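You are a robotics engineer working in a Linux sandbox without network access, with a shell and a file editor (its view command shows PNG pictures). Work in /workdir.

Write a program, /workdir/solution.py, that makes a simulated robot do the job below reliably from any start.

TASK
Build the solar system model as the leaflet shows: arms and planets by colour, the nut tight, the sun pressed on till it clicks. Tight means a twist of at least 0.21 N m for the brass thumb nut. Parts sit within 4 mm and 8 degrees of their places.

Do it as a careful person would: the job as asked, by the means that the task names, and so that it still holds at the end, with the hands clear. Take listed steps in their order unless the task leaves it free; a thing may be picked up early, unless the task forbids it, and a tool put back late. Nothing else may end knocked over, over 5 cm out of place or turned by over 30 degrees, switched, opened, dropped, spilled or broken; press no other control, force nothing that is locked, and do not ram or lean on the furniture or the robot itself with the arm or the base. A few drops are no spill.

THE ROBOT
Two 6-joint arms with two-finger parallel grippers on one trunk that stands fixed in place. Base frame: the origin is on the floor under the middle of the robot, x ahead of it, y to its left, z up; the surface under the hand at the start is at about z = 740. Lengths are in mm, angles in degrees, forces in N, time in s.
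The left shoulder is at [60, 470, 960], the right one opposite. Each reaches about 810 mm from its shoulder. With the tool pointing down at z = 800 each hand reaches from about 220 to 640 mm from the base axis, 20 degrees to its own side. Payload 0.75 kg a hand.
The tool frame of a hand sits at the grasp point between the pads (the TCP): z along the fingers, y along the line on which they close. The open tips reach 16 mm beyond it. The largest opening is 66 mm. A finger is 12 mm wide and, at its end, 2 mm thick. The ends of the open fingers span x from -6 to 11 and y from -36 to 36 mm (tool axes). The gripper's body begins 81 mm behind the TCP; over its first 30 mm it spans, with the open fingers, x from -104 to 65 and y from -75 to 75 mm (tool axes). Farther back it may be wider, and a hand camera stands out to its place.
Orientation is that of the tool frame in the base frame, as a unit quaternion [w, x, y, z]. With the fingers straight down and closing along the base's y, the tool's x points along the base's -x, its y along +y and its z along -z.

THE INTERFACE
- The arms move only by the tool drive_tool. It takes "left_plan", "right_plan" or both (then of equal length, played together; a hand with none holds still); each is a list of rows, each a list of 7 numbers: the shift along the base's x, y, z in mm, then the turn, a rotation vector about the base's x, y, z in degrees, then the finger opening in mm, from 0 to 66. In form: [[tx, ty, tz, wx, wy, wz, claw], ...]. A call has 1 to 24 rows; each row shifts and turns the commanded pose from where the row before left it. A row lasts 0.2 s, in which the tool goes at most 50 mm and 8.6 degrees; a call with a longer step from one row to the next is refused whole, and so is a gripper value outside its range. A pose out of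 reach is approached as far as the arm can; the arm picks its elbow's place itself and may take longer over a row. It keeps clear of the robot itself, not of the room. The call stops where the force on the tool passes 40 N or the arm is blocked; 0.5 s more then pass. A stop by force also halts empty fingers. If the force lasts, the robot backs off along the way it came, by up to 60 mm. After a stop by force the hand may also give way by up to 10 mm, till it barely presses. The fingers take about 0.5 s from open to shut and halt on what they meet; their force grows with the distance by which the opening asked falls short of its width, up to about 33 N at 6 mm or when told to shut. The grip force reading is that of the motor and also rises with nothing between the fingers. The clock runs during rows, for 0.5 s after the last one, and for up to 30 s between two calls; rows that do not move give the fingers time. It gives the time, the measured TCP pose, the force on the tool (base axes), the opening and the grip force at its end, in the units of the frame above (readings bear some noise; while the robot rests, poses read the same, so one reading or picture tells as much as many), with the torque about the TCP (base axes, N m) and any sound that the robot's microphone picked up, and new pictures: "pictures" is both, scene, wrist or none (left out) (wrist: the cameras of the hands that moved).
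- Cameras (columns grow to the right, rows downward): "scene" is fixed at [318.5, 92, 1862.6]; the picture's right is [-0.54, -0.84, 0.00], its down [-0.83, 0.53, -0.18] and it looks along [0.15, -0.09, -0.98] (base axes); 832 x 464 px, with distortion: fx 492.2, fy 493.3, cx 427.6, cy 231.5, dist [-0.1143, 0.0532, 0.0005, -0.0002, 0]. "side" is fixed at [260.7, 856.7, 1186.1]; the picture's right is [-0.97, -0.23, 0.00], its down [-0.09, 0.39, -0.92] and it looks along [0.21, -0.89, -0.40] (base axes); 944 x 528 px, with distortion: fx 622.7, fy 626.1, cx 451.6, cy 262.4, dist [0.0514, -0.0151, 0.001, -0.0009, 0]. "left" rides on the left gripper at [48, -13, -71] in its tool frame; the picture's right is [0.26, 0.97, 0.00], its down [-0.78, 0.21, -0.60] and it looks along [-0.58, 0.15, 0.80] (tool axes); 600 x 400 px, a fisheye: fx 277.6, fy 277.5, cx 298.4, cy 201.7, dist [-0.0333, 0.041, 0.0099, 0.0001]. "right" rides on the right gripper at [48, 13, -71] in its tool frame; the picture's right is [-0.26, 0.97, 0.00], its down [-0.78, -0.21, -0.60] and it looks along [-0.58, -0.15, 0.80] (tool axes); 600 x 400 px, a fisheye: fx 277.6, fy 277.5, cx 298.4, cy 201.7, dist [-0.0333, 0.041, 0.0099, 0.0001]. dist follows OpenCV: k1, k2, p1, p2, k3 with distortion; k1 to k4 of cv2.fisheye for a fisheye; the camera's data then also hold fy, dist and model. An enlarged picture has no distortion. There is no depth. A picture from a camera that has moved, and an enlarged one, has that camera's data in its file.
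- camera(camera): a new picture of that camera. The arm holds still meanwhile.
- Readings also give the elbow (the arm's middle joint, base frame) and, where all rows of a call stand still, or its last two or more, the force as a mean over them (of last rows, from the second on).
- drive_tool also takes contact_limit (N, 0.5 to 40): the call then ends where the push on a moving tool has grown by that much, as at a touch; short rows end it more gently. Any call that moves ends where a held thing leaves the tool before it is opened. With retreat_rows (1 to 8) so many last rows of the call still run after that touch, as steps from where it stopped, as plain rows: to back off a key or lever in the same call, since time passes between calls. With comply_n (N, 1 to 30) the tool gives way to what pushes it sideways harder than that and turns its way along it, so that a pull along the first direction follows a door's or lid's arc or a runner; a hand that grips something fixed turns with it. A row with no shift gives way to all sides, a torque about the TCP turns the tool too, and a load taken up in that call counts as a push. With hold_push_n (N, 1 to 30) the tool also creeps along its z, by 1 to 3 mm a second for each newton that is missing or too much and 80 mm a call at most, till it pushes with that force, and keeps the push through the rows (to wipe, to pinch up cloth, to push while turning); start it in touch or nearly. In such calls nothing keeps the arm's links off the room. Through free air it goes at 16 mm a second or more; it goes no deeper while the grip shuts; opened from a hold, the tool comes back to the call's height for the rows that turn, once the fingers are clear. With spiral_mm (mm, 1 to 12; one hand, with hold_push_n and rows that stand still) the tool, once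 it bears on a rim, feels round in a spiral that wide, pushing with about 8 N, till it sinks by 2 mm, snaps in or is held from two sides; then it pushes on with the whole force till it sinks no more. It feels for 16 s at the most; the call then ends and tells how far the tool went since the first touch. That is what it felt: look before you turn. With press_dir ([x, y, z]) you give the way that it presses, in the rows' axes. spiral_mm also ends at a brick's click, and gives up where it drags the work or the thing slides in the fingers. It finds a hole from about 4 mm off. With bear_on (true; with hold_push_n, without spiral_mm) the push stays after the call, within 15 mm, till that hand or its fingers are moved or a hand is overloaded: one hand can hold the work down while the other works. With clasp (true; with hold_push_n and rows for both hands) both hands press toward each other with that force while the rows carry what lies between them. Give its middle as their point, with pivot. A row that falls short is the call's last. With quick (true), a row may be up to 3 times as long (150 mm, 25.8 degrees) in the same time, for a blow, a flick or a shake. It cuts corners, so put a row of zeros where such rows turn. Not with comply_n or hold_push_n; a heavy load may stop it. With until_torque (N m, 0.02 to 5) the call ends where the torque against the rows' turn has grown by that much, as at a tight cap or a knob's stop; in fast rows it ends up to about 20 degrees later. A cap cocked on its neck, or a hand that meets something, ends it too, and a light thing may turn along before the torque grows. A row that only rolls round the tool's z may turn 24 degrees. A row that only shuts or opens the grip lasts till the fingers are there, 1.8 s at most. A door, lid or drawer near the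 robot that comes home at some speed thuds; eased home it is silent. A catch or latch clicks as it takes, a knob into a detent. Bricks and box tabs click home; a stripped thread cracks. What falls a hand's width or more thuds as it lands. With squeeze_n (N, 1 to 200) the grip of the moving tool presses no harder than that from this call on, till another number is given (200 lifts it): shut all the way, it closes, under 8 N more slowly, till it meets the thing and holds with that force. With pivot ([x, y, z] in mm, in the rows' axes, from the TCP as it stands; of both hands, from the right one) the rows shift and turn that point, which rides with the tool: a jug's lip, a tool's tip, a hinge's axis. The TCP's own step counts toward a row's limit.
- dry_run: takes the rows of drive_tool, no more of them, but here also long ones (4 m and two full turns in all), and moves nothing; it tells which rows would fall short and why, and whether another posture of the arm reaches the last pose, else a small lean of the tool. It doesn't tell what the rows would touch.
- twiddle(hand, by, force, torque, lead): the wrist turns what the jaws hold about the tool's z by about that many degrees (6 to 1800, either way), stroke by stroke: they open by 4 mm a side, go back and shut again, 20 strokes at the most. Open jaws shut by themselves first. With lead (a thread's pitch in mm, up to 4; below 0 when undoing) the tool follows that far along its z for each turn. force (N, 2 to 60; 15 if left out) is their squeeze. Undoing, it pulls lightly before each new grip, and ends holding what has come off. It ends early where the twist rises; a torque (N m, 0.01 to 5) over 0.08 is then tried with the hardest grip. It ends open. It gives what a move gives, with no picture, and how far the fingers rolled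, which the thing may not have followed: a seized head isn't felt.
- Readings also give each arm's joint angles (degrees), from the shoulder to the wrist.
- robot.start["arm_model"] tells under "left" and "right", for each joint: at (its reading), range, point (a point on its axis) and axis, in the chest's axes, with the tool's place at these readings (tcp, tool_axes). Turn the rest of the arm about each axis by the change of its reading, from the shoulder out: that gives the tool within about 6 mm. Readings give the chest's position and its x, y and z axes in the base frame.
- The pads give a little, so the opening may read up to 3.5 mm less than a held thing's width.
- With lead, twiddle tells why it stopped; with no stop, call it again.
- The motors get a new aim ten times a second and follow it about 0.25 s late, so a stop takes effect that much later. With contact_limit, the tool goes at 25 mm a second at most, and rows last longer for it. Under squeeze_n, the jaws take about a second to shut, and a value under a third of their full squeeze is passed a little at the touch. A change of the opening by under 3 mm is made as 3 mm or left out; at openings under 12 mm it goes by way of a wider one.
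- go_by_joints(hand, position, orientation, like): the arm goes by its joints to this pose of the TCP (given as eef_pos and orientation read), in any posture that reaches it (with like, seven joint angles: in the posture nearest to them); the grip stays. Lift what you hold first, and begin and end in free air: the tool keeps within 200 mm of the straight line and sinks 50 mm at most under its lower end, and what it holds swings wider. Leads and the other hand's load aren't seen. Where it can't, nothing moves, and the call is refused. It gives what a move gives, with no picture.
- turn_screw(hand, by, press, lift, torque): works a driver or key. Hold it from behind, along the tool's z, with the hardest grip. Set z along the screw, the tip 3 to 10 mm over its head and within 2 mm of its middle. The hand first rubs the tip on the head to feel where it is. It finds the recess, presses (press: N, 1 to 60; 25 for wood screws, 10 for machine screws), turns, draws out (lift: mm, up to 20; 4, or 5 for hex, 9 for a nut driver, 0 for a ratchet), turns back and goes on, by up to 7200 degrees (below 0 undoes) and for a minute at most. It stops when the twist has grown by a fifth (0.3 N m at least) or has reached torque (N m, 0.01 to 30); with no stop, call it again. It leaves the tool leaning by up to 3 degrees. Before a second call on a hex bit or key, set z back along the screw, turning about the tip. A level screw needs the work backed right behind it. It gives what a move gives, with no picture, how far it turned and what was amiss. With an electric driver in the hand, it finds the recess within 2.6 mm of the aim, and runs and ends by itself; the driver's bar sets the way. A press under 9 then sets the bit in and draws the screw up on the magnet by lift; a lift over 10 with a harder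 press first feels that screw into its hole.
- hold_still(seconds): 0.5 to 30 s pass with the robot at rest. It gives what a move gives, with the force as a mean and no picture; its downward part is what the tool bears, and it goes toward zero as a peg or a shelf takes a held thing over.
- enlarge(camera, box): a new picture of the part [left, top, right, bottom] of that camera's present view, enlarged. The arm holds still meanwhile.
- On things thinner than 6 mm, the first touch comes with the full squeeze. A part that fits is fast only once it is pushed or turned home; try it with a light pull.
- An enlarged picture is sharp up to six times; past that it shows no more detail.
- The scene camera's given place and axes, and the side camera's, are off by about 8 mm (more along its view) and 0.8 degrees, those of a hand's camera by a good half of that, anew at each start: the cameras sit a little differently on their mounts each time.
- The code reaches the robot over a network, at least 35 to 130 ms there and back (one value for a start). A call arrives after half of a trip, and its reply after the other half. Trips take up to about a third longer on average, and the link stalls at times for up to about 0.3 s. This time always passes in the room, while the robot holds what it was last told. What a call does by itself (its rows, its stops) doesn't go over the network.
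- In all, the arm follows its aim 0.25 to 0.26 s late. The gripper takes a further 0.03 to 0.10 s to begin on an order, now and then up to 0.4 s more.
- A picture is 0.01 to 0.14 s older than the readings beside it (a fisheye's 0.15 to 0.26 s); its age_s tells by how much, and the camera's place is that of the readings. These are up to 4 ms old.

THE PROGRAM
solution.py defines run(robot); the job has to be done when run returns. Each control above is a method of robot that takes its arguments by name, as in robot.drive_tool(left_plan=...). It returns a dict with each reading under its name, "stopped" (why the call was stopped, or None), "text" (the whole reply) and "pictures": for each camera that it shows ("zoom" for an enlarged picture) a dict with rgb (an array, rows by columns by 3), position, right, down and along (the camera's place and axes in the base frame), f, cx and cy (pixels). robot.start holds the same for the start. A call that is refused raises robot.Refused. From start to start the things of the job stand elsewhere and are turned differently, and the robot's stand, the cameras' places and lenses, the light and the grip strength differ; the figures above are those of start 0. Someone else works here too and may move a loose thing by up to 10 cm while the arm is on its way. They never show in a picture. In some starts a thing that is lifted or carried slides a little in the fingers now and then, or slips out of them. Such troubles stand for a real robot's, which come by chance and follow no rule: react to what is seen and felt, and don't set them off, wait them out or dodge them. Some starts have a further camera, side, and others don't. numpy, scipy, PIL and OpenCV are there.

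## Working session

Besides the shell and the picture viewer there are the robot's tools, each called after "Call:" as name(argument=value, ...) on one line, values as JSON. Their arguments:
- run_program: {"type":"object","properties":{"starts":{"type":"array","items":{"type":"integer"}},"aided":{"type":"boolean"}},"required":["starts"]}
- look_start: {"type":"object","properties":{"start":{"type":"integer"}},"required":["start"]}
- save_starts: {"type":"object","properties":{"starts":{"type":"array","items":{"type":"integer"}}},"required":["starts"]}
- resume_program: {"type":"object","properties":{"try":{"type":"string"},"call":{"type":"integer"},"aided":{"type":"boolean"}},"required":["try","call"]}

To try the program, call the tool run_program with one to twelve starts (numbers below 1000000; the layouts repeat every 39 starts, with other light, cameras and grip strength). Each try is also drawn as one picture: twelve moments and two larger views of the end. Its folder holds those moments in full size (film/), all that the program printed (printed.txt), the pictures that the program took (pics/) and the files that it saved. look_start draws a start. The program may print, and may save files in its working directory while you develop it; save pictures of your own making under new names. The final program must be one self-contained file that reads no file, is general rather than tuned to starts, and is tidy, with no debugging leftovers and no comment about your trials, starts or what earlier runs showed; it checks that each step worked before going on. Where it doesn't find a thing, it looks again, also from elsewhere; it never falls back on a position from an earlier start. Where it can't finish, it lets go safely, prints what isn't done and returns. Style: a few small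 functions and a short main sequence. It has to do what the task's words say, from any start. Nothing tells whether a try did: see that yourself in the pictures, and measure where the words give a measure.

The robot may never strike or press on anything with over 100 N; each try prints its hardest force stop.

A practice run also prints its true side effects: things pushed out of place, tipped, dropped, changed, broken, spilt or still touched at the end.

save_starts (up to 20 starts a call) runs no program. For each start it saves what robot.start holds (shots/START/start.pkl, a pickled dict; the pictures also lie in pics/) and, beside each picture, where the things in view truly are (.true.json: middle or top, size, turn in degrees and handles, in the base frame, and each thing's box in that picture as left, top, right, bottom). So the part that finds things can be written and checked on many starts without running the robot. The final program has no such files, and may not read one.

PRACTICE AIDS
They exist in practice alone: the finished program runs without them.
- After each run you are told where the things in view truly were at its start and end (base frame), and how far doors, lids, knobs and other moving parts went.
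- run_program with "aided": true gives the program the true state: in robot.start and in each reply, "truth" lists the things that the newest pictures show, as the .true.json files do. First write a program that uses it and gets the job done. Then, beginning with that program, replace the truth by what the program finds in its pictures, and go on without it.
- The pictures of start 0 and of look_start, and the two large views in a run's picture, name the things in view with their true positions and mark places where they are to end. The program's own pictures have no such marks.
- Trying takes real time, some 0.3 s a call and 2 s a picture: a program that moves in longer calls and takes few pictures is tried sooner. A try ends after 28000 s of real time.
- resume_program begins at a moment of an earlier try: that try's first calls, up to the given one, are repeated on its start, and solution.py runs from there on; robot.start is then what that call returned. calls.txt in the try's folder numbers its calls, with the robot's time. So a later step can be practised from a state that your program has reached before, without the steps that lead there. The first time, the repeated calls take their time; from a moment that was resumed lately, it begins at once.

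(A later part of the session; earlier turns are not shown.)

```bash
cd /workdir && cat src/j_skills.py src/k_site.py
```

```text
# ---------------------------------------------------------------- handling
def above_clutter(hand, T, way):
    """The tool pose, moved back along a direction, at which the hand and what it holds are above the clutter."""
    lowest = min([at(T, 16 * Z)[2] - 8] + [at(T @ part.local, part.skin)[:, 2].min() for part in [hand.held] if part])
    length = max((CLUTTER + MARGIN - lowest) / way[2], 40)
    return next((pose(k * way) @ T for k in np.linspace(length, 25, 8) if strain(hand.solve(pose(k * way) @ T)) < np.inf), T)


def withdraw(hand):
    """Draws the open hand back along its fingers."""
    T = hand.T
    hand.line_to(T @ pose(-18 * Z), within=4, tries=2, mm=9)
    hand.line_to(above_clutter(hand, T, -T[:3, 2]), within=8, tries=2)


def take(hand, part, grasp):
    """Shuts the fingers on a part, which they centre, and checks by their gap that they hold it."""
    T = part.T
    hand.set_opening(0)
    gap = hand.reads('finger_gap')
    note('gap', gap, grasp.width, gap_between(hand.T, T @ grasp.G))
    if not -5 < gap - grasp.width < 2.5:
        hand.set_opening(grasp.width + 14)
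        raise snag(hand, 'fingers met something') if gap > grasp.width else Trouble(f'the {hand.name} hand missed the {part.name}')
    hand.held, part.grasp = part, grasp
    off = at(inv(hand.T) @ T, grasp.point) - at(inv(grasp.G), grasp.point)
    part.put(hand.T @ pose(off * [1, 0, 1]) @ inv(grasp.G), hand)


def close_in(hand, T):
    """Brings the open fingers along their length to a pose, unless they meet something on the way."""
    hand.line_to(T @ pose(-13 * Z), within=1.5, tries=3, weights=(1, 1, .6, .5, .5, .5))
    hand.line_to(T, tries=1, mm=5)
    note('close in', hand.miss(T))
    if norm(hand.miss(T)[:3]) > 7:
        raise snag(hand, 'fingers met something')
    hand.line_to(T, within=1.3, tries=3, mm=5, weights=(1, 1, 1, .4, .4, .4))


def snag(hand, what):
    """Notes that something unseen may stand at the fingertips."""
    hand.bench.snags += [ball(5, 0, 'unknown').moved(hand.T @ pose([3, s * hand.opening / 2, 14])) for s in (-1, 1)]
    return Trouble(f'the {hand.name} {what}')


def pick(part, hold, views):
    """Takes a part from where it rests, after a last look from close by, and lifts it."""
    hand, G = hold.hand, inv(part.T) @ hold.T @ hold.grasp.G
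    hand.opening, hiders = hold.opening, hand.bench.solids(part)
    park(hand.other)
    travel(hand, above_clutter(hand, part.T @ G, -(part.T @ G)[:3, 2]))
    hand.line_to(part.T @ G @ pose(-30 * Z), within=2, rest=2)
    view = hand.picture(at(part.T, hold.grasp.point), min(part.size + 15, 55))
    T, score, _ = refine([view] + views[-2:], part, part.T, about_middle(part, part.T, 3, 3), hiders, 3.)
    note('last look', score, overlap([view], part, T, hiders), gap_between(part.T, T))
    if overlap([view], part, T, hiders) < .3:
        raise Trouble(f'the {part.name} is no longer where it was')
    part.put(T)
    close_in(hand, T @ G)
    take(hand, part, hold.grasp)
    start = hand.T
    hand.line_to(pose(22 * Z) @ start, within=4, tries=2, mm=8)
    hand.line_to(above_clutter(hand, start, Z), within=8, tries=2, mm=20)


def let_go(hand, play):
    part, hand.held = hand.held, None
    if part.carrier is hand:
        part.put(part.T)
    hand.set_opening(hand.reads('finger_gap') + 2 * play + 1)


def watch(hand, goal, earlier=()):
    """Puts the other hand where its camera sees the held part and the place that it is to go to, from a new side."""
    bench, part, other = hand.bench, hand.held, hand.other
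    near, other.opening = part.core[np.linalg.norm(part.core - part.foot, axis=1) < 45], OPEN
    points, across = np.vstack([at(part.T, near), at(goal, near[::3]) + 4 * Z]), hand.T[:3, 1]

    def wish(sights, q):
        return ((angle(sights, -Z) - 65) / 20) ** 2 + (np.abs(sights @ across) - .7) ** 2 * 4 + sameness(sights, points, earlier)

    final = goal @ inv(part.local)
    avoid = [s for back in (0, 70) for s in hand.solids(final @ pose(-back * Z), part.grasp.width + 12)]
    travel(other, vantage(other, points, bench.solids(part, part.on) + hand.solids(), wish, (150, 330), avoid=avoid), rest=3)


def in_hand(hand, part, mm, degrees):
    """Covariance of a held part's pose: it may have slid and turned between the pads."""
    J, R = np.eye(6), block_diag(hand.T[:3, :3], hand.T[:3, :3])
    J[:3, 3:] = np.radians(np.cross(np.eye(3), part.T[:3, :3] @ part.grasp.point))
    tilt = degrees if part.stemmed else degrees / 2
    return J @ R @ spread([mm, mm / 2, mm], [tilt, degrees, tilt]) @ R.T @ J.T


def sight_support(bench, part, views):
    """The pose of what a part goes on, and the views shifted to agree on it. The base's pose is noted."""
    on = part.on
    solids = on.solids + (placed(on.on.solids, inv(on.local)) if part.kind == 'ring' else [])
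    views = [view.behind(bench.solids(on, part, on.on if part.kind == 'ring' else None)) for view in views]
    T, _, share, views = fit(views, solids, on.T, spread([3, 3, 1.5], [.3, .3, 2]), placed(part.solids, part.T), reaches(views, part.T, 4))
    note('support', share, gap_between(on.T, T))
    if share < .25:
        raise Trouble(f'the {on.name} is not where it was')
    if on is bench.base:
        on.put(upright(T))
    for view in views:
        view.slack = .15
    return T, views


def measure(hand):
    """Makes out with both cameras how the hand holds its part, and where the part's seat is. Returns the latter.
    The other camera looks from further sides until a ball's stem shows plainly."""
    bench, part = hand.bench, hand.held
    target, radius = at(part.T, part.foot), 60 if part.on is bench.base else 48
    pictures = [hand.picture(target, radius)]
    for count in range(3):
        if count:
            watch(hand, tool_for(part, part.goal, 0) @ part.local, pictures)
        pictures.append(hand.other.picture(target, radius))
        on, views = sight_support(bench, part, pictures)
        hiders = placed(part.on.solids, on)
        T, score, plain = aim_stem(views, part, track(views, part, part.T, in_hand(hand, part, 2, 4), hiders), hiders, part.T)
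        note('measure', score, gap_between(part.T, T))
        if plain:
            break
    part.put(T, hand)
    return on @ part.seat


def hand_over(giver, hold):
    """Passes the held part to the other hand."""
    part, taker, G = giver.held, hold.hand, hold.grasp.G
    T = meeting(present_hold(giver), hold)
    if T is None:
        raise Trouble(f'the hands find no place to pass the {part.name}')
    taker.opening = min(hold.grasp.width + 14, OPEN)
    travel(giver, T @ inv(part.local))
    giver.line_to(T @ inv(part.local), within=5)
    travel(taker, part.T @ G @ pose(-70 * Z))
    taker.line_to(part.T @ G @ pose(-35 * Z), within=2, rest=2)
    views = [h.picture(at(part.T, hold.grasp.point), min(part.size + 15, 55)) for h in (taker, giver)]
    T, score, _ = aim_stem(views, part, track(views, part, part.T, about_middle(part, part.T, 3, 4)), (), part.T)
    note('handover look', score, gap_between(part.T, T))
    shifted = part.turned(T, part.T) > 15 or norm(at(T, hold.grasp.point) - at(part.T, hold.grasp.point)) > 15
    part.put(T, giver)
    if shifted:
        raise Trouble(f'the {part.name} has shifted in the fingers')
    close_in(taker, T @ G)
    take(taker, part, hold.grasp)
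    let_go(giver, 6)
    giver.line_to(giver.T @ pose(-20 * Z), within=4, tries=2, mm=9)
    giver.line_to(giver.T @ pose(-60 * Z), within=8, tries=1)


def tool_for(part, goal, lift):
    """The tool pose that holds the part so high over its goal; a round part keeps the way that it is turned."""
    if part.kind != 'arm':
        goal = goal @ turn(rotvec(inv(goal) @ part.T) * Z)
    return pose(lift * Z) @ goal @ inv(part.local)


def bring(hold):
    """Carries the held part to a little above its seat, where the other hand's camera watches it."""
    hand, part = hold.hand, hold.hand.held
    park(hand.other)
    tool = pose((part.stroke + 11) * Z) @ hold.T @ inv(part.local)
    travel(hand, above_clutter(hand, tool, Z))
    hand.line_to(above_clutter(hand, tool, Z), within=5, tries=2)
    hand.line_to(tool, within=2, tries=2)
    watch(hand, hold.T)


def go_down(hand, goal, attempt):
    """Lines the held part up just over its seat and lowers it; it is pushed only where it does not plainly bear on a rim.
    Returns whether the hand has gone down as far as the part slides freely."""
    part = hand.held
    miss = hand.line_to(tool_for(part, goal, part.stroke + 1.5), within=.9, tries=7, point=at(part.local, part.foot), weights=(1, 1, .4, .3, .3, .3))
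    note('hover', miss, part.offset(goal) - part.stroke * Z)
    hand.along([pose((part.stroke - 6 - part.offset(goal)[2]) * Z) @ hand.T], mm=2)
    note('entry', part.offset(goal) - part.stroke * Z)
    on_rim = part.offset(goal)[2] > part.stroke - 3.5
    if on_rim and attempt % 3 == 2 and not part.stemmed:
        hand.push(5, .6, spiral_mm=3)
    elif on_rim and norm(part.offset(goal)[:2]) > 2.4:
        return False
    for feel in range(3):
        if feel:
            hand.push(5, .6, spiral_mm=1)
        hand.push(5, .6 + max(part.offset(goal)[2] - part.proud, 0) / 11)
        note('pushed', part.offset(goal))
        if not part.proud + 5 < part.offset(goal)[2] < part.stroke - 12:
            break
    return part.offset(goal)[2] < part.proud + 5


def insert(hand):
    """Puts the held part on its seat, and sees that it is on before the hand lets go; after a miss it lifts it and tries again."""
    part, held = hand.held, hand.held.local
    for attempt in range(8):
        goal = measure(hand)
        if part.turned(part.local, held) > 12 or norm((part.local - held)[:3, 3]) > 8:
            raise Trouble(f'the {part.name} has shifted in the fingers')
        if go_down(hand, goal, attempt) and part.rise(measure(hand)) < min(part.proud + 6, part.stroke - 5):
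            return
        hand.line_to(pose((part.stroke + 6 - part.offset(goal)[2]) * Z) @ hand.T, within=3, tries=2, mm=6, rest=2)
    raise Trouble(f'the {part.name} does not go on to its seat')


def sight_seated(views, part, on):
    """The pose of a part that has been put on its seat but may not be down all the way; on is the pose of its support."""
    goal, hiders = on @ part.seat, placed(part.on.solids, on)
    prior = about_middle(part, goal, 2, 2)
    found = [refine(views, part, pose(rise * Z) @ goal, prior, hiders) for rise in np.arange(0, min(part.stroke, 16), 3.5)]
    found.append(track(views, part, pose(part.proud * Z) @ goal, prior, hiders))
    return aim_stem(views, part, max(found, key=lambda match: match.score), hiders, goal)


def seat(hold):
    """Brings the held part to its seat, lets go of it and notes where it is then seen."""
    hand, part, bench = hold.hand, hold.hand.held, hold.hand.bench
    bring(hold)
    insert(hand)
    let_go(hand, (hold.opening - hold.grasp.width) / 2)
    withdraw(hand)
    views = [h.picture(at(part.goal, part.middle), min(part.size + 20, 70)) for h in bench.hands]
    on, views = sight_support(bench, part, views)
    T, score, _ = sight_seated(views, part, on)
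    note('CHECK', part.name, score, gap_between(on @ part.seat, T))
    part.put(part.on.T @ inv(on) @ T)
    if score < .1:
        raise Trouble(f'the {part.name} is not to be seen in its place')


def hold_from_above(hand, part, point, tool_point, opening, lean):
    """The hold with a point of the tool at a point of a part on its seat; the fingers may lean by so many degrees."""
    choices = [Grasp(pose(point - R @ tool_point, R), point, opening - 2, angle(R[:, 2], -Z) / 6) for R in random_axes(200, lean)]
    room = Room(hand.bench.solids(part) + hand.bench.walls())
    return min(holds(hand, choices, part.goal[None], 0., room, (1,), lambda grasp: TABLE), key=lambda hold: hold.cost)


def approach(hold):
    """Brings a hand's open fingers to a hold."""
    hand, T = hold.hand, hold.T @ hold.grasp.G
    hand.opening = hold.opening
    travel(hand, T @ pose(-70 * Z))
    hand.line_to(T @ pose(-45 * Z))
    close_in(hand, T)


def press(bench, part, forces):
    """Presses a part down with the fingertips, with one force after the other until it clicks. Returns whether it did."""
    (level, gap), heard = part.crown, bench.clicks
    point = (level + part.offset(part.goal)[2] + 4) * Z
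    hold = min((hold_from_above(hand, part, point, [2.75, 0, 16], gap, 30) for hand in bench.hands), key=lambda hold: hold.cost)
    if hold.T is None:
        raise Trouble(f'no hand gets at the {part.name} from above')
    hand = hold.hand
    park(hand.other)
    approach(hold)
    for force in forces:
        if bench.clicks == heard:
            hand.push(force, 2)
            note('press', force, at(hand.T, [2.75, 0, 16]) - at(part.goal, level * Z), np.array(hand.reads('contact_force')), hand.reads('finger_gap'))
    hand.line_to(pose(15 * Z) @ hand.T, tries=1, mm=6)
    withdraw(hand)
    return bench.clicks > heard


def install(bench, part):
    """Gets a part from wherever it is on to its seat."""
    if not part.carrier:
        views = locate(bench, part)
        if part.rise(part.goal) > part.stroke - 5:
            pick(part, plan(bench, part), views)
            save(bench, part.name + ' picked')
        elif part.rise(part.goal) > part.proud + 2.5 and part.crown:
            press(bench, part, (6,) if part.kind == 'ring' else (6, 12))
            locate(bench, part)
    if part.carrier:
        while (hold := onward(part.carrier)).hand is not part.carrier:
            hand_over(part.carrier, hold)
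        seat(hold)
    if part.rise(part.goal) > part.proud + 2.5:
        raise Trouble(f'the {part.name} does not sit in its place')
    part.put(part.goal @ pose(part.rise(part.goal) * bool(part.proud) * Z), part.on)


# ---------------------------------------------------------------- making room for the model
PIN_RADII = np.array([SOCKET_RING + length - 12 for _, _, length, _ in PLANETS.values()])
SWEEP = np.maximum(PIN_RADII + [radius for *_, radius in PLANETS.values()], 95)


def gap_to_site(points, start, middles, yaws):
    """For each site of the base, how far points lie outside the finished model there and outside the base's way to it."""
    offsets, ways = points[:, :2] - middles[:, None, :2], (start - middles)[:, None, :2]
    turns = np.degrees(np.arctan2(offsets[..., 1], offsets[..., 0])) - yaws[:, None]
    along = np.clip((offsets * ways).sum(-1) / ((ways ** 2).sum(-1) + 1), 0, 1)
    beside = np.linalg.norm(offsets - along[..., None] * ways, axis=-1) - 75
    return np.minimum(np.linalg.norm(offsets, axis=-1) - np.interp(turns, np.arange(0, 360, 45), SWEEP, period=360), beside)


def choose_site(bench):
    """A pose of the base on bare table at which the hands reach all its seats, and the loose parts that are in its way."""
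    (places, space), start = bench.space, bench.base.T
    places = places[space > 92]
    middles, yaws = np.repeat(places, 24, 0), np.tile(np.arange(0, 360, 15), len(places))
    turns = np.radians(yaws[:, None] + np.arange(0, 360, 45))
    pins = middles[:, None, :2] + PIN_RADII[:, None] * np.stack([np.cos(turns), np.sin(turns)], -1)

    def beyond(hand, points, reach):
        return np.maximum(np.linalg.norm(points[..., :2] - shoulder(hand)[:2], axis=-1) - reach, 0)

    costs = (beyond('right', middles, 550) / 18) ** 2 + (beyond('left', middles, 570) / 50) ** 2
    costs += ((beyond('right', pins, 600) / 70) ** 2 + np.maximum(bench.edge + 20 - pins[..., 0], 0) / 90).sum(1)
    costs += np.abs(wrap(yaws - bearing(start[:3, 0]))) / 200
    gaps = {part: gap_to_site(at(part.T, part.skin[:25]), start[:3, 3], middles, yaws).min(1) for part in bench.loose()}
    costs += sum((2 if part.kind == 'arm' else 1.2) * np.clip((40 - gap) / 20, 0, 1) for part, gap in gaps.items())
    best = costs.argmin()
    note('site', middles[best], yaws[best], costs[best], {part.name: int(gap[best]) for part, gap in gaps.items() if gap[best] < 50})
    return pose(middles[best], rot(yaws[best] * Z)), [part for part, gap in gaps.items() if gap[best] < 20]


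def spare_holds(hand, part, choices):
    """The holds by which a hand can lay a part on bare table, away from the other parts and from the model's site."""
    bench, site, (places, space) = hand.bench, hand.bench.site, hand.bench.space
    others = np.vstack([at(other.T, other.skin[:40]) for other in bench.loose() + bench.model() if other is not part])
    gaps = gap_to_site(places, bench.base.T[:3, 3], site[None, :3, 3], np.array([bearing(site[:3, 0])]))[0]
    gaps = np.min([space + 15, gaps - 15, cdist(places[:, :2], others[:, :2]).min(1) - 10], 0) - part.size
    reach = np.linalg.norm(places - shoulder(hand.name), axis=1)
    costs = np.exp((35 - gaps) / 15) + np.exp((reach - 650) / 40) + np.exp((bench.edge + 90 - places[:, 0]) / 30) + (places[:, 1] / 600) ** 4
    spots = RANDOM.choice(np.argsort(costs)[:12], 150)
    R = Rotation.from_rotvec(RANDOM.uniform(0, 2 * np.pi, (150, 1)) * Z).as_matrix() @ RANDOM.choice([*part.rests, part.T[:3, :3]], 150)
    lowest = (R @ part.skin.T)[:, 2].min(1)
    lying = poses(places[spots] - R @ part.middle * [1, 1, 0] - lowest[:, None] * Z, R)
    return holds(hand, choices, lying, costs[spots], Room(bench.solids(part) + bench.walls()), (7,), lambda grasp: TABLE - 4)


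def set_down(hand):
    """Lays the held part on a spare place of the table."""
    part = hand.held
    hold = spare_holds(hand, part, [present_hold(hand).grasp])[0]
    if hold.T is None:
        raise Trouble(f'there is no place to lay the {part.name} down')
    tool = hold.T @ hold.grasp.G
    park(hand.other)
    travel(hand, above_clutter(hand, tool, Z))
    hand.line_to(pose(12 * Z) @ tool, within=4, tries=2, mm=25)
    hand.line_to(pose(-2 * Z) @ tool, tries=1, mm=4)
    let_go(hand, 7)
    withdraw(hand)


def clear_away(bench, part):
    """Moves a loose part out of the model's way."""
    if not part.carrier:
        views, choices = locate(bench, part), grasps(bench.hands[0], part)
        ways = [(a.cost + b.cost, a) for hand in bench.hands
                for a, b in zip(pick_holds(hand, part, choices), spare_holds(hand, part, choices))]
        cost, hold = min(ways, key=lambda way: way[0])
        if cost == np.inf:
            raise Trouble(f'no hand can take the {part.name} out of the way')
        pick(part, hold, views)
    set_down(part.carrier)
    locate(bench, part)


def drag_plan(bench):
    """The hand, the grasp at the post and the tool poses by which to take the base as far toward its site as one grip allows."""
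    start, choices, ways = bench.base.T, grasps(bench.hands[0], bench.base), []
    step = gap_between(start, bench.site)
    for hand in bench.hands:
        for share in (1, .6, .3, 0):
            stations = np.array([nudge(start, step * [k, k, 0, 0, 0, k * share]) for k in np.linspace(0, 1, 12)])
            tools = stations[None] @ np.array([grasp.G for grasp in choices])[:, None]
            q = hand.solve(np.concatenate([pose(70 * Z) @ tools[:, :1], tools], 1))
            costs = strain(q).max(1) + (angle(tools[:, 0, :3, 2], -Z) / 25) ** 2 + (1 - share) * abs(step[5]) / 25
            costs[np.abs(np.diff(q, axis=1)).max((1, 2)) > 45] = np.inf
            ways.append((costs.min(), hand, choices[costs.argmin()], tools[costs.argmin()]))
    cost, *way = min(ways, key=lambda way: way[0])
    if cost == np.inf:
        raise Trouble('no hand reaches the base')
    return way


def drag_base(bench):
    """Slides the base to its site by its post, with most of its weight taken off the table; as near as it will go."""
    base, site = bench.base, bench.site
    for _ in range(4):
        step = gap_between(base.T, site)
        note('drag', step)
        if norm(step[:2]) < 20 and abs(step[5]) < 12:
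            return
        hand, grasp, tools = drag_plan(bench)
        hand.opening = 30
        park(hand.other)
        travel(hand, pose(70 * Z) @ tools[0])
        hand.line_to(pose(60 * Z) @ tools[0])
        hand.line_to(tools[0], mm=15)
        take(hand, base, grasp)
        hand.lean(5 * Z)
        shift = pose(hand.T[:3, 3] - tools[0][:3, 3])
        hand.along([shift @ tool for tool in tools[1:]], mm=15)
        note('dragged', gap_between(base.T, site))
        hand.push(2, 1)
        let_go(hand, 11)
        base.put(upright(base.T))
        hand.line_to(pose(75 * Z) @ hand.T, within=8, tries=2, mm=15)
        locate_base(bench)
    bench.site = base.T
```

```bash
cd /workdir && cat src/l_nut.py src/m_main.py; cat mk lg st
```

```text
# ---------------------------------------------------------------- the nut and the sun
TIGHT = .26  # N m at the wrist: the twist asked for, and a margin for the friction of the joint and the noise of its reading


def steadying_hold(hand, avoid):
    """The hold at an arm of the model, as far out as can be, by which a hand keeps the base from turning."""
    bench, found = hand.bench, []
    for arm in [part for part in bench.model() if part.kind == 'arm']:
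        choices = [grasp for grasp in grasps(hand, arm) if abs(grasp.G[1, 1]) > .9 and grasp.point[0] > 25]
        room = Room(bench.solids(arm) + bench.walls() + avoid)
        found += holds(hand, choices, arm.T[None], 0., room, (7, 5), lambda grasp: TABLE + 22)
    return min((hold._replace(cost=hold.cost + 300 / (SOCKET_RING + hold.grasp.point[0])) for hold in found), key=lambda hold: hold.cost)


def nut_holds(bench):
    """One hand's hold round the nut, with its wrist free to roll, and the other hand's hold that steadies the base."""
    nut, pairs = bench.parts['nut'], []
    for hand in bench.hands:
        hold = hold_from_above(hand, nut, (9 + nut.offset(nut.goal)[2]) * Z, 3 * Z, 46, 0)
        if hold.T is not None:
            T = hold.T @ hold.grasp.G
            pairs.append((hold, steadying_hold(hand.other, hand.solids(T, OPEN)[-2:] + [rod(125, -190, -55, 'black').moved(T), rod(65, -55, 16, 'black').moved(T)])))
    hold, steady = min(pairs, key=lambda pair: pair[0].cost + pair[1].cost, default=(None, None))
    if hold is None or steady.T is None:
        raise Trouble('the hands do not get at the nut and the base together')
    note('nut holds', brief(hold), brief(steady))
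    return hold, steady


def new_grip(hand, nut):
    """Opens the fingers, turns them back as far as they go and grips the nut again."""
    middle = at(nut.goal, 18.5 * Z)
    hand.set_opening(52)
    hand.line_to(pose(middle, hand.T[:3, :3]), within=5, tries=2, point=0 * Z, mm=8)
    hand.roll(-145 - hand.side * hand.joints()[5], 23)
    hand.line_to(pose(middle, axes(-Z, hand.T[:3, 0])), within=1.5, tries=4, point=0 * Z, mm=8)
    hand.set_opening(0)
    note('grip', hand.T[:3, 3] - nut.goal[:3, 3], angle(hand.T[:3, 2], -Z), hand.reads('finger_gap'), hand.reads('gripper_force'))
    if not 25 < hand.reads('finger_gap') < 32:
        raise Trouble('the fingers have lost the nut')


def pull_tight(hand):
    """Turns the nut by small steps until the pads slip on it, which shows as the hand wandering off. Returns the greatest twist."""
    start, twists = hand.T[:2, 3], [0.]
    while len(twists) < 10 and norm(hand.T[:2, 3] - start) < 3:
        hand.roll(2, 1.5, rest=2)
        twists.append(hand.twist())
        note('twist', hand.twist(), hand.joints()[5], hand.reads('finger_gap'), hand.T[:2, 3] - start)
    hand.roll(-2, 1.5)
    return max(twists)


def screw_down(hand, nut):
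    """Runs the nut down its thread, stroke by stroke, and pulls it as tight as the grip allows."""
    twists = []
    for _ in range(18):
        new_grip(hand, nut)
        if twists and twists[-1] > TIGHT / 2:
            twists.append(pull_tight(hand))
        else:
            twists = [TIGHT] * bool(hand.roll(275, 6, until_torque=.12)['stopped'])
        note('stroke', hand.joints()[5], hand.twist(), hand.T[:3, 3] - nut.goal[:3, 3], angle(hand.T[:3, 2], -Z), hand.reads('finger_gap'))
        if len(twists) > 3 and max(twists[1:]) > TIGHT:
            return
    raise Trouble('the nut does not get tight')


def tighten(bench):
    """Tightens the nut while the other hand holds the base, and sees that it is down on the disc."""
    nut = bench.parts['nut']
    hold, steady = nut_holds(bench)
    park(steady.hand)
    approach(hold)
    approach(steady)
    steady.hand.set_opening(0)
    note('steady', steady.hand.reads('finger_gap'))
    if not 8 < steady.hand.reads('finger_gap') < 15:
        raise Trouble('the fingers missed the arm')
    screw_down(hold.hand, nut)
    for each in (hold, steady):
        each.hand.set_opening(each.opening)
    for each in (steady, hold):
        withdraw(each.hand)
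    park(steady.hand)
    if seen_rise(bench, nut) > 2:
        raise Trouble('the nut has stuck above the disc')


def seen_rise(bench, part):
    """How high over its seat a part that is on the post is seen to stand."""
    locate_base(bench)
    hand, views = bench.free_hand(part.centre), []
    for _ in range(2):
        views.append(look(hand, part, views))
    on, views = sight_support(bench, part, views)
    T, score, _ = sight_seated(views, part, on)
    note('seen rise', part.name, score, gap_between(on @ part.seat, T))
    if score < .2:
        raise Trouble(f'the {part.name} is not to be seen on the post')
    part.put(part.on.T @ inv(on) @ T, part.on)
    return part.rise(part.goal)


def click_sun(bench):
    """Presses the sun until it clicks, or is seen to be down all the way."""
    sun = bench.parts['sun']
    clicked = press(bench, sun, (8, 14, 20, 26, 30))
    if seen_rise(bench, sun) > 1.5 + 2 * clicked:
        raise Trouble('the sun does not click home')


# ---------------------------------------------------------------- the job
ORDER = ['mars', 'earth', 'venus', 'mercury', 'neptune', 'uranus', 'saturn', 'jupiter']  # as in the leaflet


def back_off(hand):
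    """Gets a hand up and out of whatever it was doing."""
    if hand.held is hand.bench.base:
        let_go(hand, 11)
    if hand.held:
        hand.line_to(above_clutter(hand, hand.T, Z), within=8, tries=2, mm=12)
    elif hand.T[2, 3] < CLUTTER + 100 or hand.other.held:
        hand.set_opening(max(hand.opening, hand.reads('finger_gap') + 14 * (hand.opening == 0)))
        withdraw(hand)


def recover(bench, afresh):
    """Gets the hands clear and makes out where the base is; to begin afresh, a held part is laid down."""
    for hand in sorted(bench.hands, key=lambda hand: bool(hand.held)):
        back_off(hand)
    if bench.site is not None:
        locate_base(bench)
    for hand in bench.hands:
        if hand.held and afresh:
            set_down(hand)


def persist(step, bench, *arguments):
    """Does a step, and after any trouble recovers and tries it again."""
    bench.snags = []
    for attempt in range(10):
        try:
            if attempt:
                recover(bench, attempt % 3 == 0)
            return step(bench, *arguments)
        except Trouble as trouble:
            note('TROUBLE', trouble)
            reason = trouble
    raise Hopeless(reason)


def survey(bench):
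    """Calibrates both hands on the base, which must not move meanwhile, and picks out all parts from above."""
    base_from_above(bench)
    before = bench.base.T
    for hand in bench.hands:
        calibrate(hand)
        park(hand)
    views = base_from_above(bench)
    if norm(gap_between(before, bench.base.T)) > 3:
        raise Trouble('the base was moved during the calibration')
    bench.space = free_space(views[0], bench.edge)
    pick_out(bench, [part for part in bench.parts.values() if part.on], views)
    save(bench, 'survey')


def make_room(bench):
    """Looks closely at all parts, chooses where to build the model and clears that place."""
    for part in sorted(bench.loose(), key=lambda part: part.centre[1]):
        persist(locate, bench, part)
    save(bench, 'located')
    bench.site, in_the_way = choose_site(bench)
    for part in in_the_way:
        persist(clear_away, bench, part)


def put_on(bench, names):
    """Puts these parts on the model in their order, and again any that is then not seen in its place."""
    parts = [bench.parts[name] for name in names]
    for last in (False, True):
        for part in parts:
            if not part.seated:
                if part.kind == 'arm':
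                    persist(drag_base, bench)
                persist(install, bench, part)
                save(bench, part.name)
        if not last and len(parts) > 2:
            persist(look_over, bench, parts)


def clear_hands(bench):
    recover(bench, True) if any(hand.held or hand.T[2, 3] < CLUTTER + 50 for hand in bench.hands) else None
    for hand in bench.hands:
        park(hand)


def build(bench):
    persist(survey, bench)
    make_room(bench)
    put_on(bench, [name + ' arm' for name in ORDER])
    put_on(bench, ['clamp disc', 'nut'])
    persist(tighten, bench)
    put_on(bench, ['sun'])
    persist(click_sun, bench)
    put_on(bench, ORDER + ['ring'])
#!/bin/bash
cd /workdir; cat src/[a-y]_*.py dev.py $1 > solution.py; python3 -m py_compile solution.py
#!/bin/bash
# lg [run] [grep -v pattern]
cd /workdir; d=$(ls -d runs/* | tail -1); [ -n "$1" ] && d=$(ls -d runs/*$1* | tail -1); echo $d
grep -Ev "\] pic |None stops so far|^ +[~^]+$|^    |in run$|in experiment$${2:+|$2}" $d/log.txt | sed -E 's/^\[[0-9]+ c([0-9]+) t([0-9]+)\]/\2/; s/ +/ /g; s/\[ /[/g; s/-0\. /0 /g; s/([0-9])\. /\1 /g; s/array//g; s/File "solution.py", //' | cut -c1-${W:-230} | tail -${N:-200}
#!/usr/bin/env python3
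import sys,glob,re
d=sorted(glob.glob(f'/workdir/runs/*{sys.argv[1] if len(sys.argv)>1 else ""}*'))[-1]
calls=[l.split() for l in open(d+'/calls.txt') if l[0].isdigit()]
L=open(d+'/log.txt').read().split('\n'); last=max(int(m.group(1)) for l in L if (m:=re.match(r'\[\d+ c(\d+)',l)))
out=[]
import pickle
sys.path.insert(0,'/workdir')
for l in L:
    m=re.match(r'\[\d+ c(\d+) t(\d+)\] STATE (\S+)',l)
    if m:
        t=pickle.load(open(f'{d}/state_{m.group(3)}.pkl','rb'))['time']
        out.append(f"{m.group(3)}:{min(calls[::-1],key=lambda c:abs(float(c[1])-t))[0]}")
print(d.split('/')[-1],' '.join(out))
```

Call:
resume_program(try="026_start0", call=546)

```text
start 0: the program ran to its end; ended at 1869 s after 417 calls; force stops 0; side effects: solar jupiter arm on the floor; picture: runs/037_start0/film.png
truly, at the start (base frame, mm): solar system base middle [408.0, -4.0, 794.0], turned -12.0 degrees; mercury arm middle [385.0, 331.0, 757.0], turned 60.0 degrees; venus arm middle [600.0, 331.0, 757.0], turned 154.0 degrees; earth arm middle [323.0, 190.0, 757.0], turned 147.0 degrees; mars arm middle [507.0, 186.0, 771.0], turned -91.0 degrees; jupiter arm middle [489.0, 384.0, 758.0], turned -72.0 degrees; saturn arm middle [338.0, 341.0, 757.0], turned 114.0 degrees; uranus arm middle [584.0, 209.0, 771.0], turned -91.0 degrees; neptune arm middle [475.0, 147.0, 757.0], turned 147.0 degrees; mercury ball middle [470.0, -395.0, 767.0], turned 96.0 degrees; venus ball middle [526.0, -388.0, 770.0], turned -40.0 degrees; earth ball middle [578.0, -396.0, 771.0], turned 106.0 degrees; mars ball middle [449.0, -193.0, 758.0], turned 93.0 degrees; jupiter ball middle [375.0, -414.0, 781.0], turned 78.0 degrees; saturn ball middle [526.0, -305.0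, 777.0], turned 160.0 degrees; uranus ball middle [440.0, -449.0, 774.0], turned -6.0 degrees
truly, at the end (base frame, mm): solar system base middle [349.0, -3.0, 794.0], turned -174.0 degrees; mercury arm middle [394.0, 22.0, 784.0], turned 28.0 degrees; venus arm middle [365.0, 53.0, 784.0], turned 73.0 degrees; earth arm middle [317.0, 54.0, 784.0], turned 119.0 degrees; mars arm middle [505.0, 184.0, 771.0], turned -91.0 degrees; saturn arm middle [324.0, -86.0, 784.0], turned -106.0 degrees; uranus arm middle [396.0, -85.0, 784.0], turned -60.0 degrees; neptune arm middle [447.0, -32.0, 784.0], turned -16.0 degrees; mercury ball middle [470.0, -395.0, 767.0], turned 96.0 degrees; venus ball middle [526.0, -388.0, 770.0], turned -40.0 degrees; earth ball middle [578.0, -396.0, 771.0], turned 106.0 degrees; mars ball middle [449.0, -193.0, 758.0], turned 93.0 degrees; jupiter ball middle [375.0, -414.0, 781.0], turned 78.0 degrees; saturn ball middle [526.0, -305.0, 777.0], turned 160.0 degrees; uranus ball middle [440.0, -449.0, 774.0], turned -6.0 degrees; neptune ball middle [549.0, -244.0, 763.0], turned 153.0 degrees
EXC
```

```bash
cd /workdir && N=90 ./lg 037 "REPLY drive_tool None|\] twist|\] grip"; tail -12 runs/037_start0/log.txt
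```

```text
runs/037_start0
1563 TROUBLE the sun has shifted in the fingers
1580 locate base 0.60 [0.3 0 0 0 0 -0.3]
1580 ONWARD (right c0.9 p[0 0 0.] w56 lean25 o66)
1597 support 0.68 [-0.4 -0.2 0 0.1 -0.1 0.2]
1597 stem sun 7.72 5.23 0.59
1597 measure 0.41 [-1.5 -0.6 -2.4 1.7 2.1 0 ]
1605 hover 0.79 [0.3 -0.2 0.5]
1606 entry [-0.5 5.2 0.4]
1609 support 0.72 [0.1 0.3 -0.1 0.1 -0.1 -0.2]
1609 stem sun 2.42 1.31 0.76
1609 measure 0.40 [0.4 0.3 0.7 -6.5 -0.3 -0.3]
1618 support 0.71 [0 0.1 -0.4 0.1 0 0.1]
1618 stem sun 5.30 5.30 1.37
1618 measure 0.35 [-0.2 0.4 -1.6 -9.7 -3.2 -0.4]
1624 hover 0.67 [-0.5 0.1 1.9]
1626 entry [-1.9 0.8 -0.9]
1628 pushed [-2 1.3 15 ]
1631 support 0.75 [0.1 -0.2 -0.7 0.1 0 0.1]
1631 stem sun 6.57 5.37 4.07
1631 measure 0.46 [0.3 -0.1 1.6 2.1 -0.9 -0.1]
1641 hover 1.16 [-0.2 -0.4 0.8]
1643 entry [-0.9 4 1.2]
1646 support 0.74 [-0.1 0.2 -0.9 0.1 0 0 ]
1646 stem sun 5.13 0.42 12.05
1646 measure 0.41 [0.2 -0.2 0.2 3.7 -4 -0.1]
1656 support 0.64 [0.1 -0.1 -0.8 0.1 0 0.1]
1656 stem sun 8.23 2.39 1.74
1656 measure 0.39 [0.5 0.2 -1.2 -9.5 -0.1 -0.3]
1656 TROUBLE the sun has shifted in the fingers
1668 locate base 0.58 [0.4 -0.4 0 0 0 -0.4]
1695 stem sun 14.29 11.36 4.60
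1695 locate sun 2 0.60 [535.5 -612 767.5] 83 13.32
1695 PLAN sun 571 3.02 (right c1.9 p[0 0 0.] w56 lean49 o66.0) (right c1.1 p[0 0 0.] w56 lean36 o66)
1712 last look 0.51 0.70 [0.4 -0.2 -0.4 0 0 -0.1]
1714 close in [-0.5 0.9 -0.5 0.2 0.1 -0.1]
1716 gap 54.20 56 [-0.8 1 -0.5 0.2 0.1 -0.1]
1719 STATE sun_picked
1719 ONWARD (right c1.1 p[0 0 0.] w56 lean36 o66)
1737 support 0.64 [-0.5 0.4 -0.4 0.2 0.1 0.3]
1737 stem sun 5.98 3.77 1.45
1737 measure 0.40 [0.6 1.6 -0.1 1.8 1.9 0 ]
1740 hover 0.71 [-0.6 -0.4 1.4]
1742 entry [-1.1 2.4 0.9]
1745 support 0.72 [-0.1 -0.3 -0.7 0.2 0.1 -0.1]
1745 stem sun 3.84 3.00 0.78
1745 measure 0.44 [-0.5 -0.3 -0.2 -4.8 -1.3 0 ]
1755 hover 1.83 [-0.3 -1.6 0.4]
1757 entry [-0.9 2.1 0.7]
1759 pushed [-0.8 1.6 16.5]
1762 support 0.72 [0.4 0 -0.3 0.1 0 0.2]
1762 stem sun 5.64 5.64 3.59
1762 measure 0.46 [0.3 0 0.6 0.9 0.1 -0.1]
1772 hover 16.39 [-13.9 8.7 0.8]
1774 entry [-13.9 7.2 -13.1]
1775 pushed [-16.6 10.5 -0.8]
1775 support 0.76 [0.3 0 -0.6 0.1 0 -0.3]
1775 stem sun 4.68 0.28 156.53
1775 measure 0.27 [0 0.2 0 7.8 -158.7 9.2]
1783 support 0.71 [0 0 -0.7 0.1 -0.1 0 ]
1783 stem sun 5.31 4.05 5.50
1783 measure 0.35 [1.1 -0.5 1.1 -2.8 -5.6 0.3]
1791 support 0.69 [-0.5 0.4 -0.4 0 0 0 ]
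1791 stem sun 7.17 2.16 3.88
1791 measure 0.47 [-1.2 0.4 -0.2 -1.6 -0.7 -0.1]
1799 hover 0.61 [0.5 -0.1 1.9]
1800 entry [2.1 1.8 -4.7]
1802 pushed [2.3 3 6.8]
1802 support 0.79 [0.1 0 -0.4 0 -0.1 0.2]
1802 stem sun 7.49 4.23 0.39
1802 measure 0.46 [-0.1 0 -0.4 -0.3 1.2 0 ]
1809 support 0.73 [-0.3 -0.3 -0.1 0 0 -0.1]
1809 stem sun 8.72 5.50 1.59
1809 CHECK sun 0.43 [0.4 0 5.3 2.7 -0.9 0 ]
1809 STATE sun
1834 close in [1.5 0.9 4.6 0 -0.1 -0.3]
1840 press 8 [0.9 3.3 5 ] [4.6 9.2 12.5] 24.00
1843 press 14 [1.1 3.5 5.1] [-0.6 0.6 16.7] 24.40
1845 press 20 [1.4 3.9 5.1] [-3.1 -5.1 24.6] 24.80
1848 press 26 [1.5 3.9 5.1] [-3.3 -5.7 27.8] 25.20
1851 press 30 [1.7 4.1 5.2] [-1.4 -0.7 34.3] 25.60
1861 locate base 0.67 [-0.1 0.3 0 0 0 0 ]
1869 support 0.74 [0.1 0.2 -0.1 0 0.1 0 ]
1869 stem sun 1.53 1.53 8.85
1869 seen rise sun 0.48 [0.1 0.6 4.5 4.9 5.6 0.1]
1869 Traceback (most recent call last):
 line 2269, in experiment
 line 2099, in click_sun
<run_path>.Trouble: the sun does not click home

1869 cpu 106.92 rss 408
[1764 c417 t1869] Traceback (most recent call last):
  File "solution.py", line 2257, in run
    try: experiment(BENCH)
         ~~~~~~~~~~^^^^^^^
  File "solution.py", line 2269, in experiment
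    click_sun(b); save(b,'clicked')
    ~~~~~~~~~^^^
  File "solution.py", line 2099, in click_sun
    raise Trouble('the sun does not click home')
<run_path>.Trouble: the sun does not click home

[1765 c417 t1869] cpu 106.92 rss 408
```

```bash
cd /workdir && N=200 ./lg 037 "REPLY drive_tool None|\] twist|\] grip" | head -110 | tail -100; grep -n "heard" runs/037_start0/log.txt | cut -c1-200; grep "\] pic" runs/037_start0/log.txt | tail -8
```

```text
1081 support 0.72 [0.4 0 -0.4 0 0 0 ]
1081 measure 0.46 [0.1 0 -0.2 1.4 -2.7 0 ]
1088 STATE nut
1088 nut holds (left c0.8 p[0 0 16.] w44 lean0 o46) (right c4.1 p[100 0 5.] w12 lean40 o26)
1112 close in [-0.8 -1.4 1.9 0.1 0 0.2]
1127 close in [1.9 1.2 1.9 0.1 0 0.4]
1131 steady 10.60
1140 grip [0.5 -0.5 21.2] 0.59 28.80 33.10
1153 stroke -128.80 0.04 [2 0.1 20.4] 3.52 28.40
1163 grip [0.1 -1.7 18.4] 0.75 28.00 32.80
1174 stroke -129.60 0.02 [2.3 -0.4 18.3] 2.52 28.00
1184 grip [0.1 1 16.3] 0.62 28.00 32.80
1195 stroke -130.40 0.08 [-0.5 1.3 15.8] 1.88 28.00
1205 grip [-0.3 2.3 13.7] 0.71 26.80 32.40
1217 stroke -130.10 0.06 [-0.9 1.7 11.1] 2.27 26.00
1228 grip [-1.2 -1.1 18.2] 0.87 28.00 32.80
1239 stroke -129.40 0.03 [3.5 -0.9 17.6] 2.95 28.20
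1249 grip [0.7 2.2 17 ] 0.60 28.40 33.20
1260 stroke -130.30 0.06 [-1.2 1.8 15.9] 2.57 28.20
1269 grip [-0.5 0.7 18.9] 0.55 28.20 32.40
1279 stroke -130.30 0.09 [0.9 1.6 17.4] 1.08 28.20
1288 grip [-0.9 -0.8 19.2] 0.60 28.20 33.10
1308 REPLY drive_tool stopped in row 22 (left hand): the torque grew by the amount asked; the commanded pose is now the measured one stopped in row 22 (left hand): the torque grew by the amount asked; the commanded pose is now the
1308 stroke -128.30 -0.13 [3.5 -0.1 19.5] 2.59 28.20
1318 grip [0.1 -1.4 20.3] 0.48 28.00 33.30
1331 stroke 128.40 -0.08 [-2.4 -4.3 21.7] 1.15 26.00
1340 grip [0.3 2.5 15.1] 0.20 28.20 33.50
1354 stroke 129.70 0.18 [0.5 2.8 15.1] 0.39 28.40
1361 grip [-0.2 0 19.9] 0.47 28.00 33.30
1375 stroke 127.70 -0.08 [-1.3 -0.5 19.7] 0.89 27.80
1396 locate base 0.43 [0.1 3.5 0 0 0 -1.3]
1407 locate base 0.54 [0.1 3.2 0 0 0 -1.1]
1416 support 0.58 [-0.3 0.2 0.5 -0.1 -0.1 -0.1]
1416 seen rise nut 0.48 [0.2 -0.1 -0.4 -0.1 -0.2 0 ]
1416 STATE tight
1431 stem sun 1.64 0.59 3.65
1431 locate sun 2 0.55 [681.7 -229.3 769.2] 57 1.32
1437 stem sun 11.37 6.63 3.08
1437 locate sun 3 0.52 [681.7 -228.5 769.1] 57 0.83
1437 PLAN sun 571 2.45 (right c1.8 p[0 0 0.] w56 lean39 o66.0) (right c0.7 p[0 0 0.] w56 lean19 o66)
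1460 last look 0.43 0.72 [0.9 0.2 -0.7 0.1 -0.1 0 ]
1464 close in [-0.5 -0.7 -0.6 0.1 0.1 0 ]
1465 gap 54.20 56 [-0.1 -2.1 -0.5 0.2 -0.1 -0.3]
1470 STATE sun_picked
1470 ONWARD (right c0.7 p[0 0 0.] w56 lean19 o66)
1490 support 0.72 [0.4 0 -0.8 0 0 -0.2]
1490 stem sun 11.87 5.49 7.48
1490 measure 0.42 [1.6 0.4 -0.6 7.2 -3.7 -0.1]
1497 hover 0.57 [0.4 -0.2 2.2]
1499 entry [4.8 2.3 1.5]
1501 support 0.77 [0.1 -0.2 -0.7 0.1 0 0 ]
1501 stem sun 9.01 4.43 16.73
1501 measure 0.37 [0.5 -0.3 -0.5 6.2 2 -0.6]
1501 TROUBLE the sun has shifted in the fingers
1515 locate base 0.61 [-0.7 0.2 0 0 0 0 ]
1515 ONWARD (right c0.7 p[0 0 0.] w56 lean17 o66)
1542 support 0.76 [0.5 0.2 -0.5 0.1 -0.1 0.3]
1542 stem sun 5.28 1.02 2.90
1542 measure 0.47 [0.7 -0.2 0.3 2.2 -17 -32.8]
1551 support 0.71 [0 0.1 -0.6 0.2 -0.1 0 ]
1551 stem sun 5.88 0.76 170.13
1551 measure 0.27 [0.8 0.2 1.9 132 -120.4 18.1]
1563 support 0.68 [0 -0.2 -0.4 0.1 -0.1 0.1]
1563 stem sun 5.86 1.86 15.46
1563 measure 0.28 [0.9 0.2 3.3 -3.8 -17 0 ]
1563 TROUBLE the sun has shifted in the fingers
1580 locate base 0.60 [0.3 0 0 0 0 -0.3]
1580 ONWARD (right c0.9 p[0 0 0.] w56 lean25 o66)
1597 support 0.68 [-0.4 -0.2 0 0.1 -0.1 0.2]
1597 stem sun 7.72 5.23 0.59
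1597 measure 0.41 [-1.5 -0.6 -2.4 1.7 2.1 0 ]
1605 hover 0.79 [0.3 -0.2 0.5]
1606 entry [-0.5 5.2 0.4]
1609 support 0.72 [0.1 0.3 -0.1 0.1 -0.1 -0.2]
1609 stem sun 2.42 1.31 0.76
1609 measure 0.40 [0.4 0.3 0.7 -6.5 -0.3 -0.3]
1618 support 0.71 [0 0.1 -0.4 0.1 0 0.1]
1618 stem sun 5.30 5.30 1.37
1618 measure 0.35 [-0.2 0.4 -1.6 -9.7 -3.2 -0.4]
1624 hover 0.67 [-0.5 0.1 1.9]
1626 entry [-1.9 0.8 -0.9]
1628 pushed [-2 1.3 15 ]
1631 support 0.75 [0.1 -0.2 -0.7 0.1 0 0.1]
1631 stem sun 6.57 5.37 4.07
1631 measure 0.46 [0.3 -0.1 1.6 2.1 -0.9 -0.1]
1641 hover 1.16 [-0.2 -0.4 0.8]
1643 entry [-0.9 4 1.2]
1646 support 0.74 [-0.1 0.2 -0.9 0.1 0 0 ]
1646 stem sun 5.13 0.42 12.05
1646 measure 0.41 [0.2 -0.2 0.2 3.7 -4 -0.1]
1656 support 0.64 [0.1 -0.1 -0.8 0.1 0 0.1]
1656 stem sun 8.23 2.39 1.74
1656 measure 0.39 [0.5 0.2 -1.2 -9.5 -0.1 -0.3]
1656 TROUBLE the sun has shifted in the fingers
1668 locate base 0.58 [0.4 -0.4 0 0 0 -0.4]
1695 stem sun 14.29 11.36 4.60
1695 locate sun 2 0.60 [535.5 -612 767.5] 83 13.32
1695 PLAN sun 571 3.02 (right c1.9 p[0 0 0.] w56 lean49 o66.0) (right c1.1 p[0 0 0.] w56 lean36 o66)
1712 last look 0.51 0.70 [0.4 -0.2 -0.4 0 0 -0.1]
1714 close in [-0.5 0.9 -0.5 0.2 0.1 -0.1]
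229:[1715 c403 t1840] REPLY drive_tool None heard: snap
[1643 c374 t1791] pic 48 left
[1666 c382 t1802] pic 49 right
[1668 c383 t1802] pic 50 left
[1681 c388 t1809] pic 51 left
[1682 c389 t1809] pic 52 right
[1753 c413 t1861] pic 53 left
[1757 c415 t1864] pic 54 left
[1762 c417 t1869] pic 55 left
```

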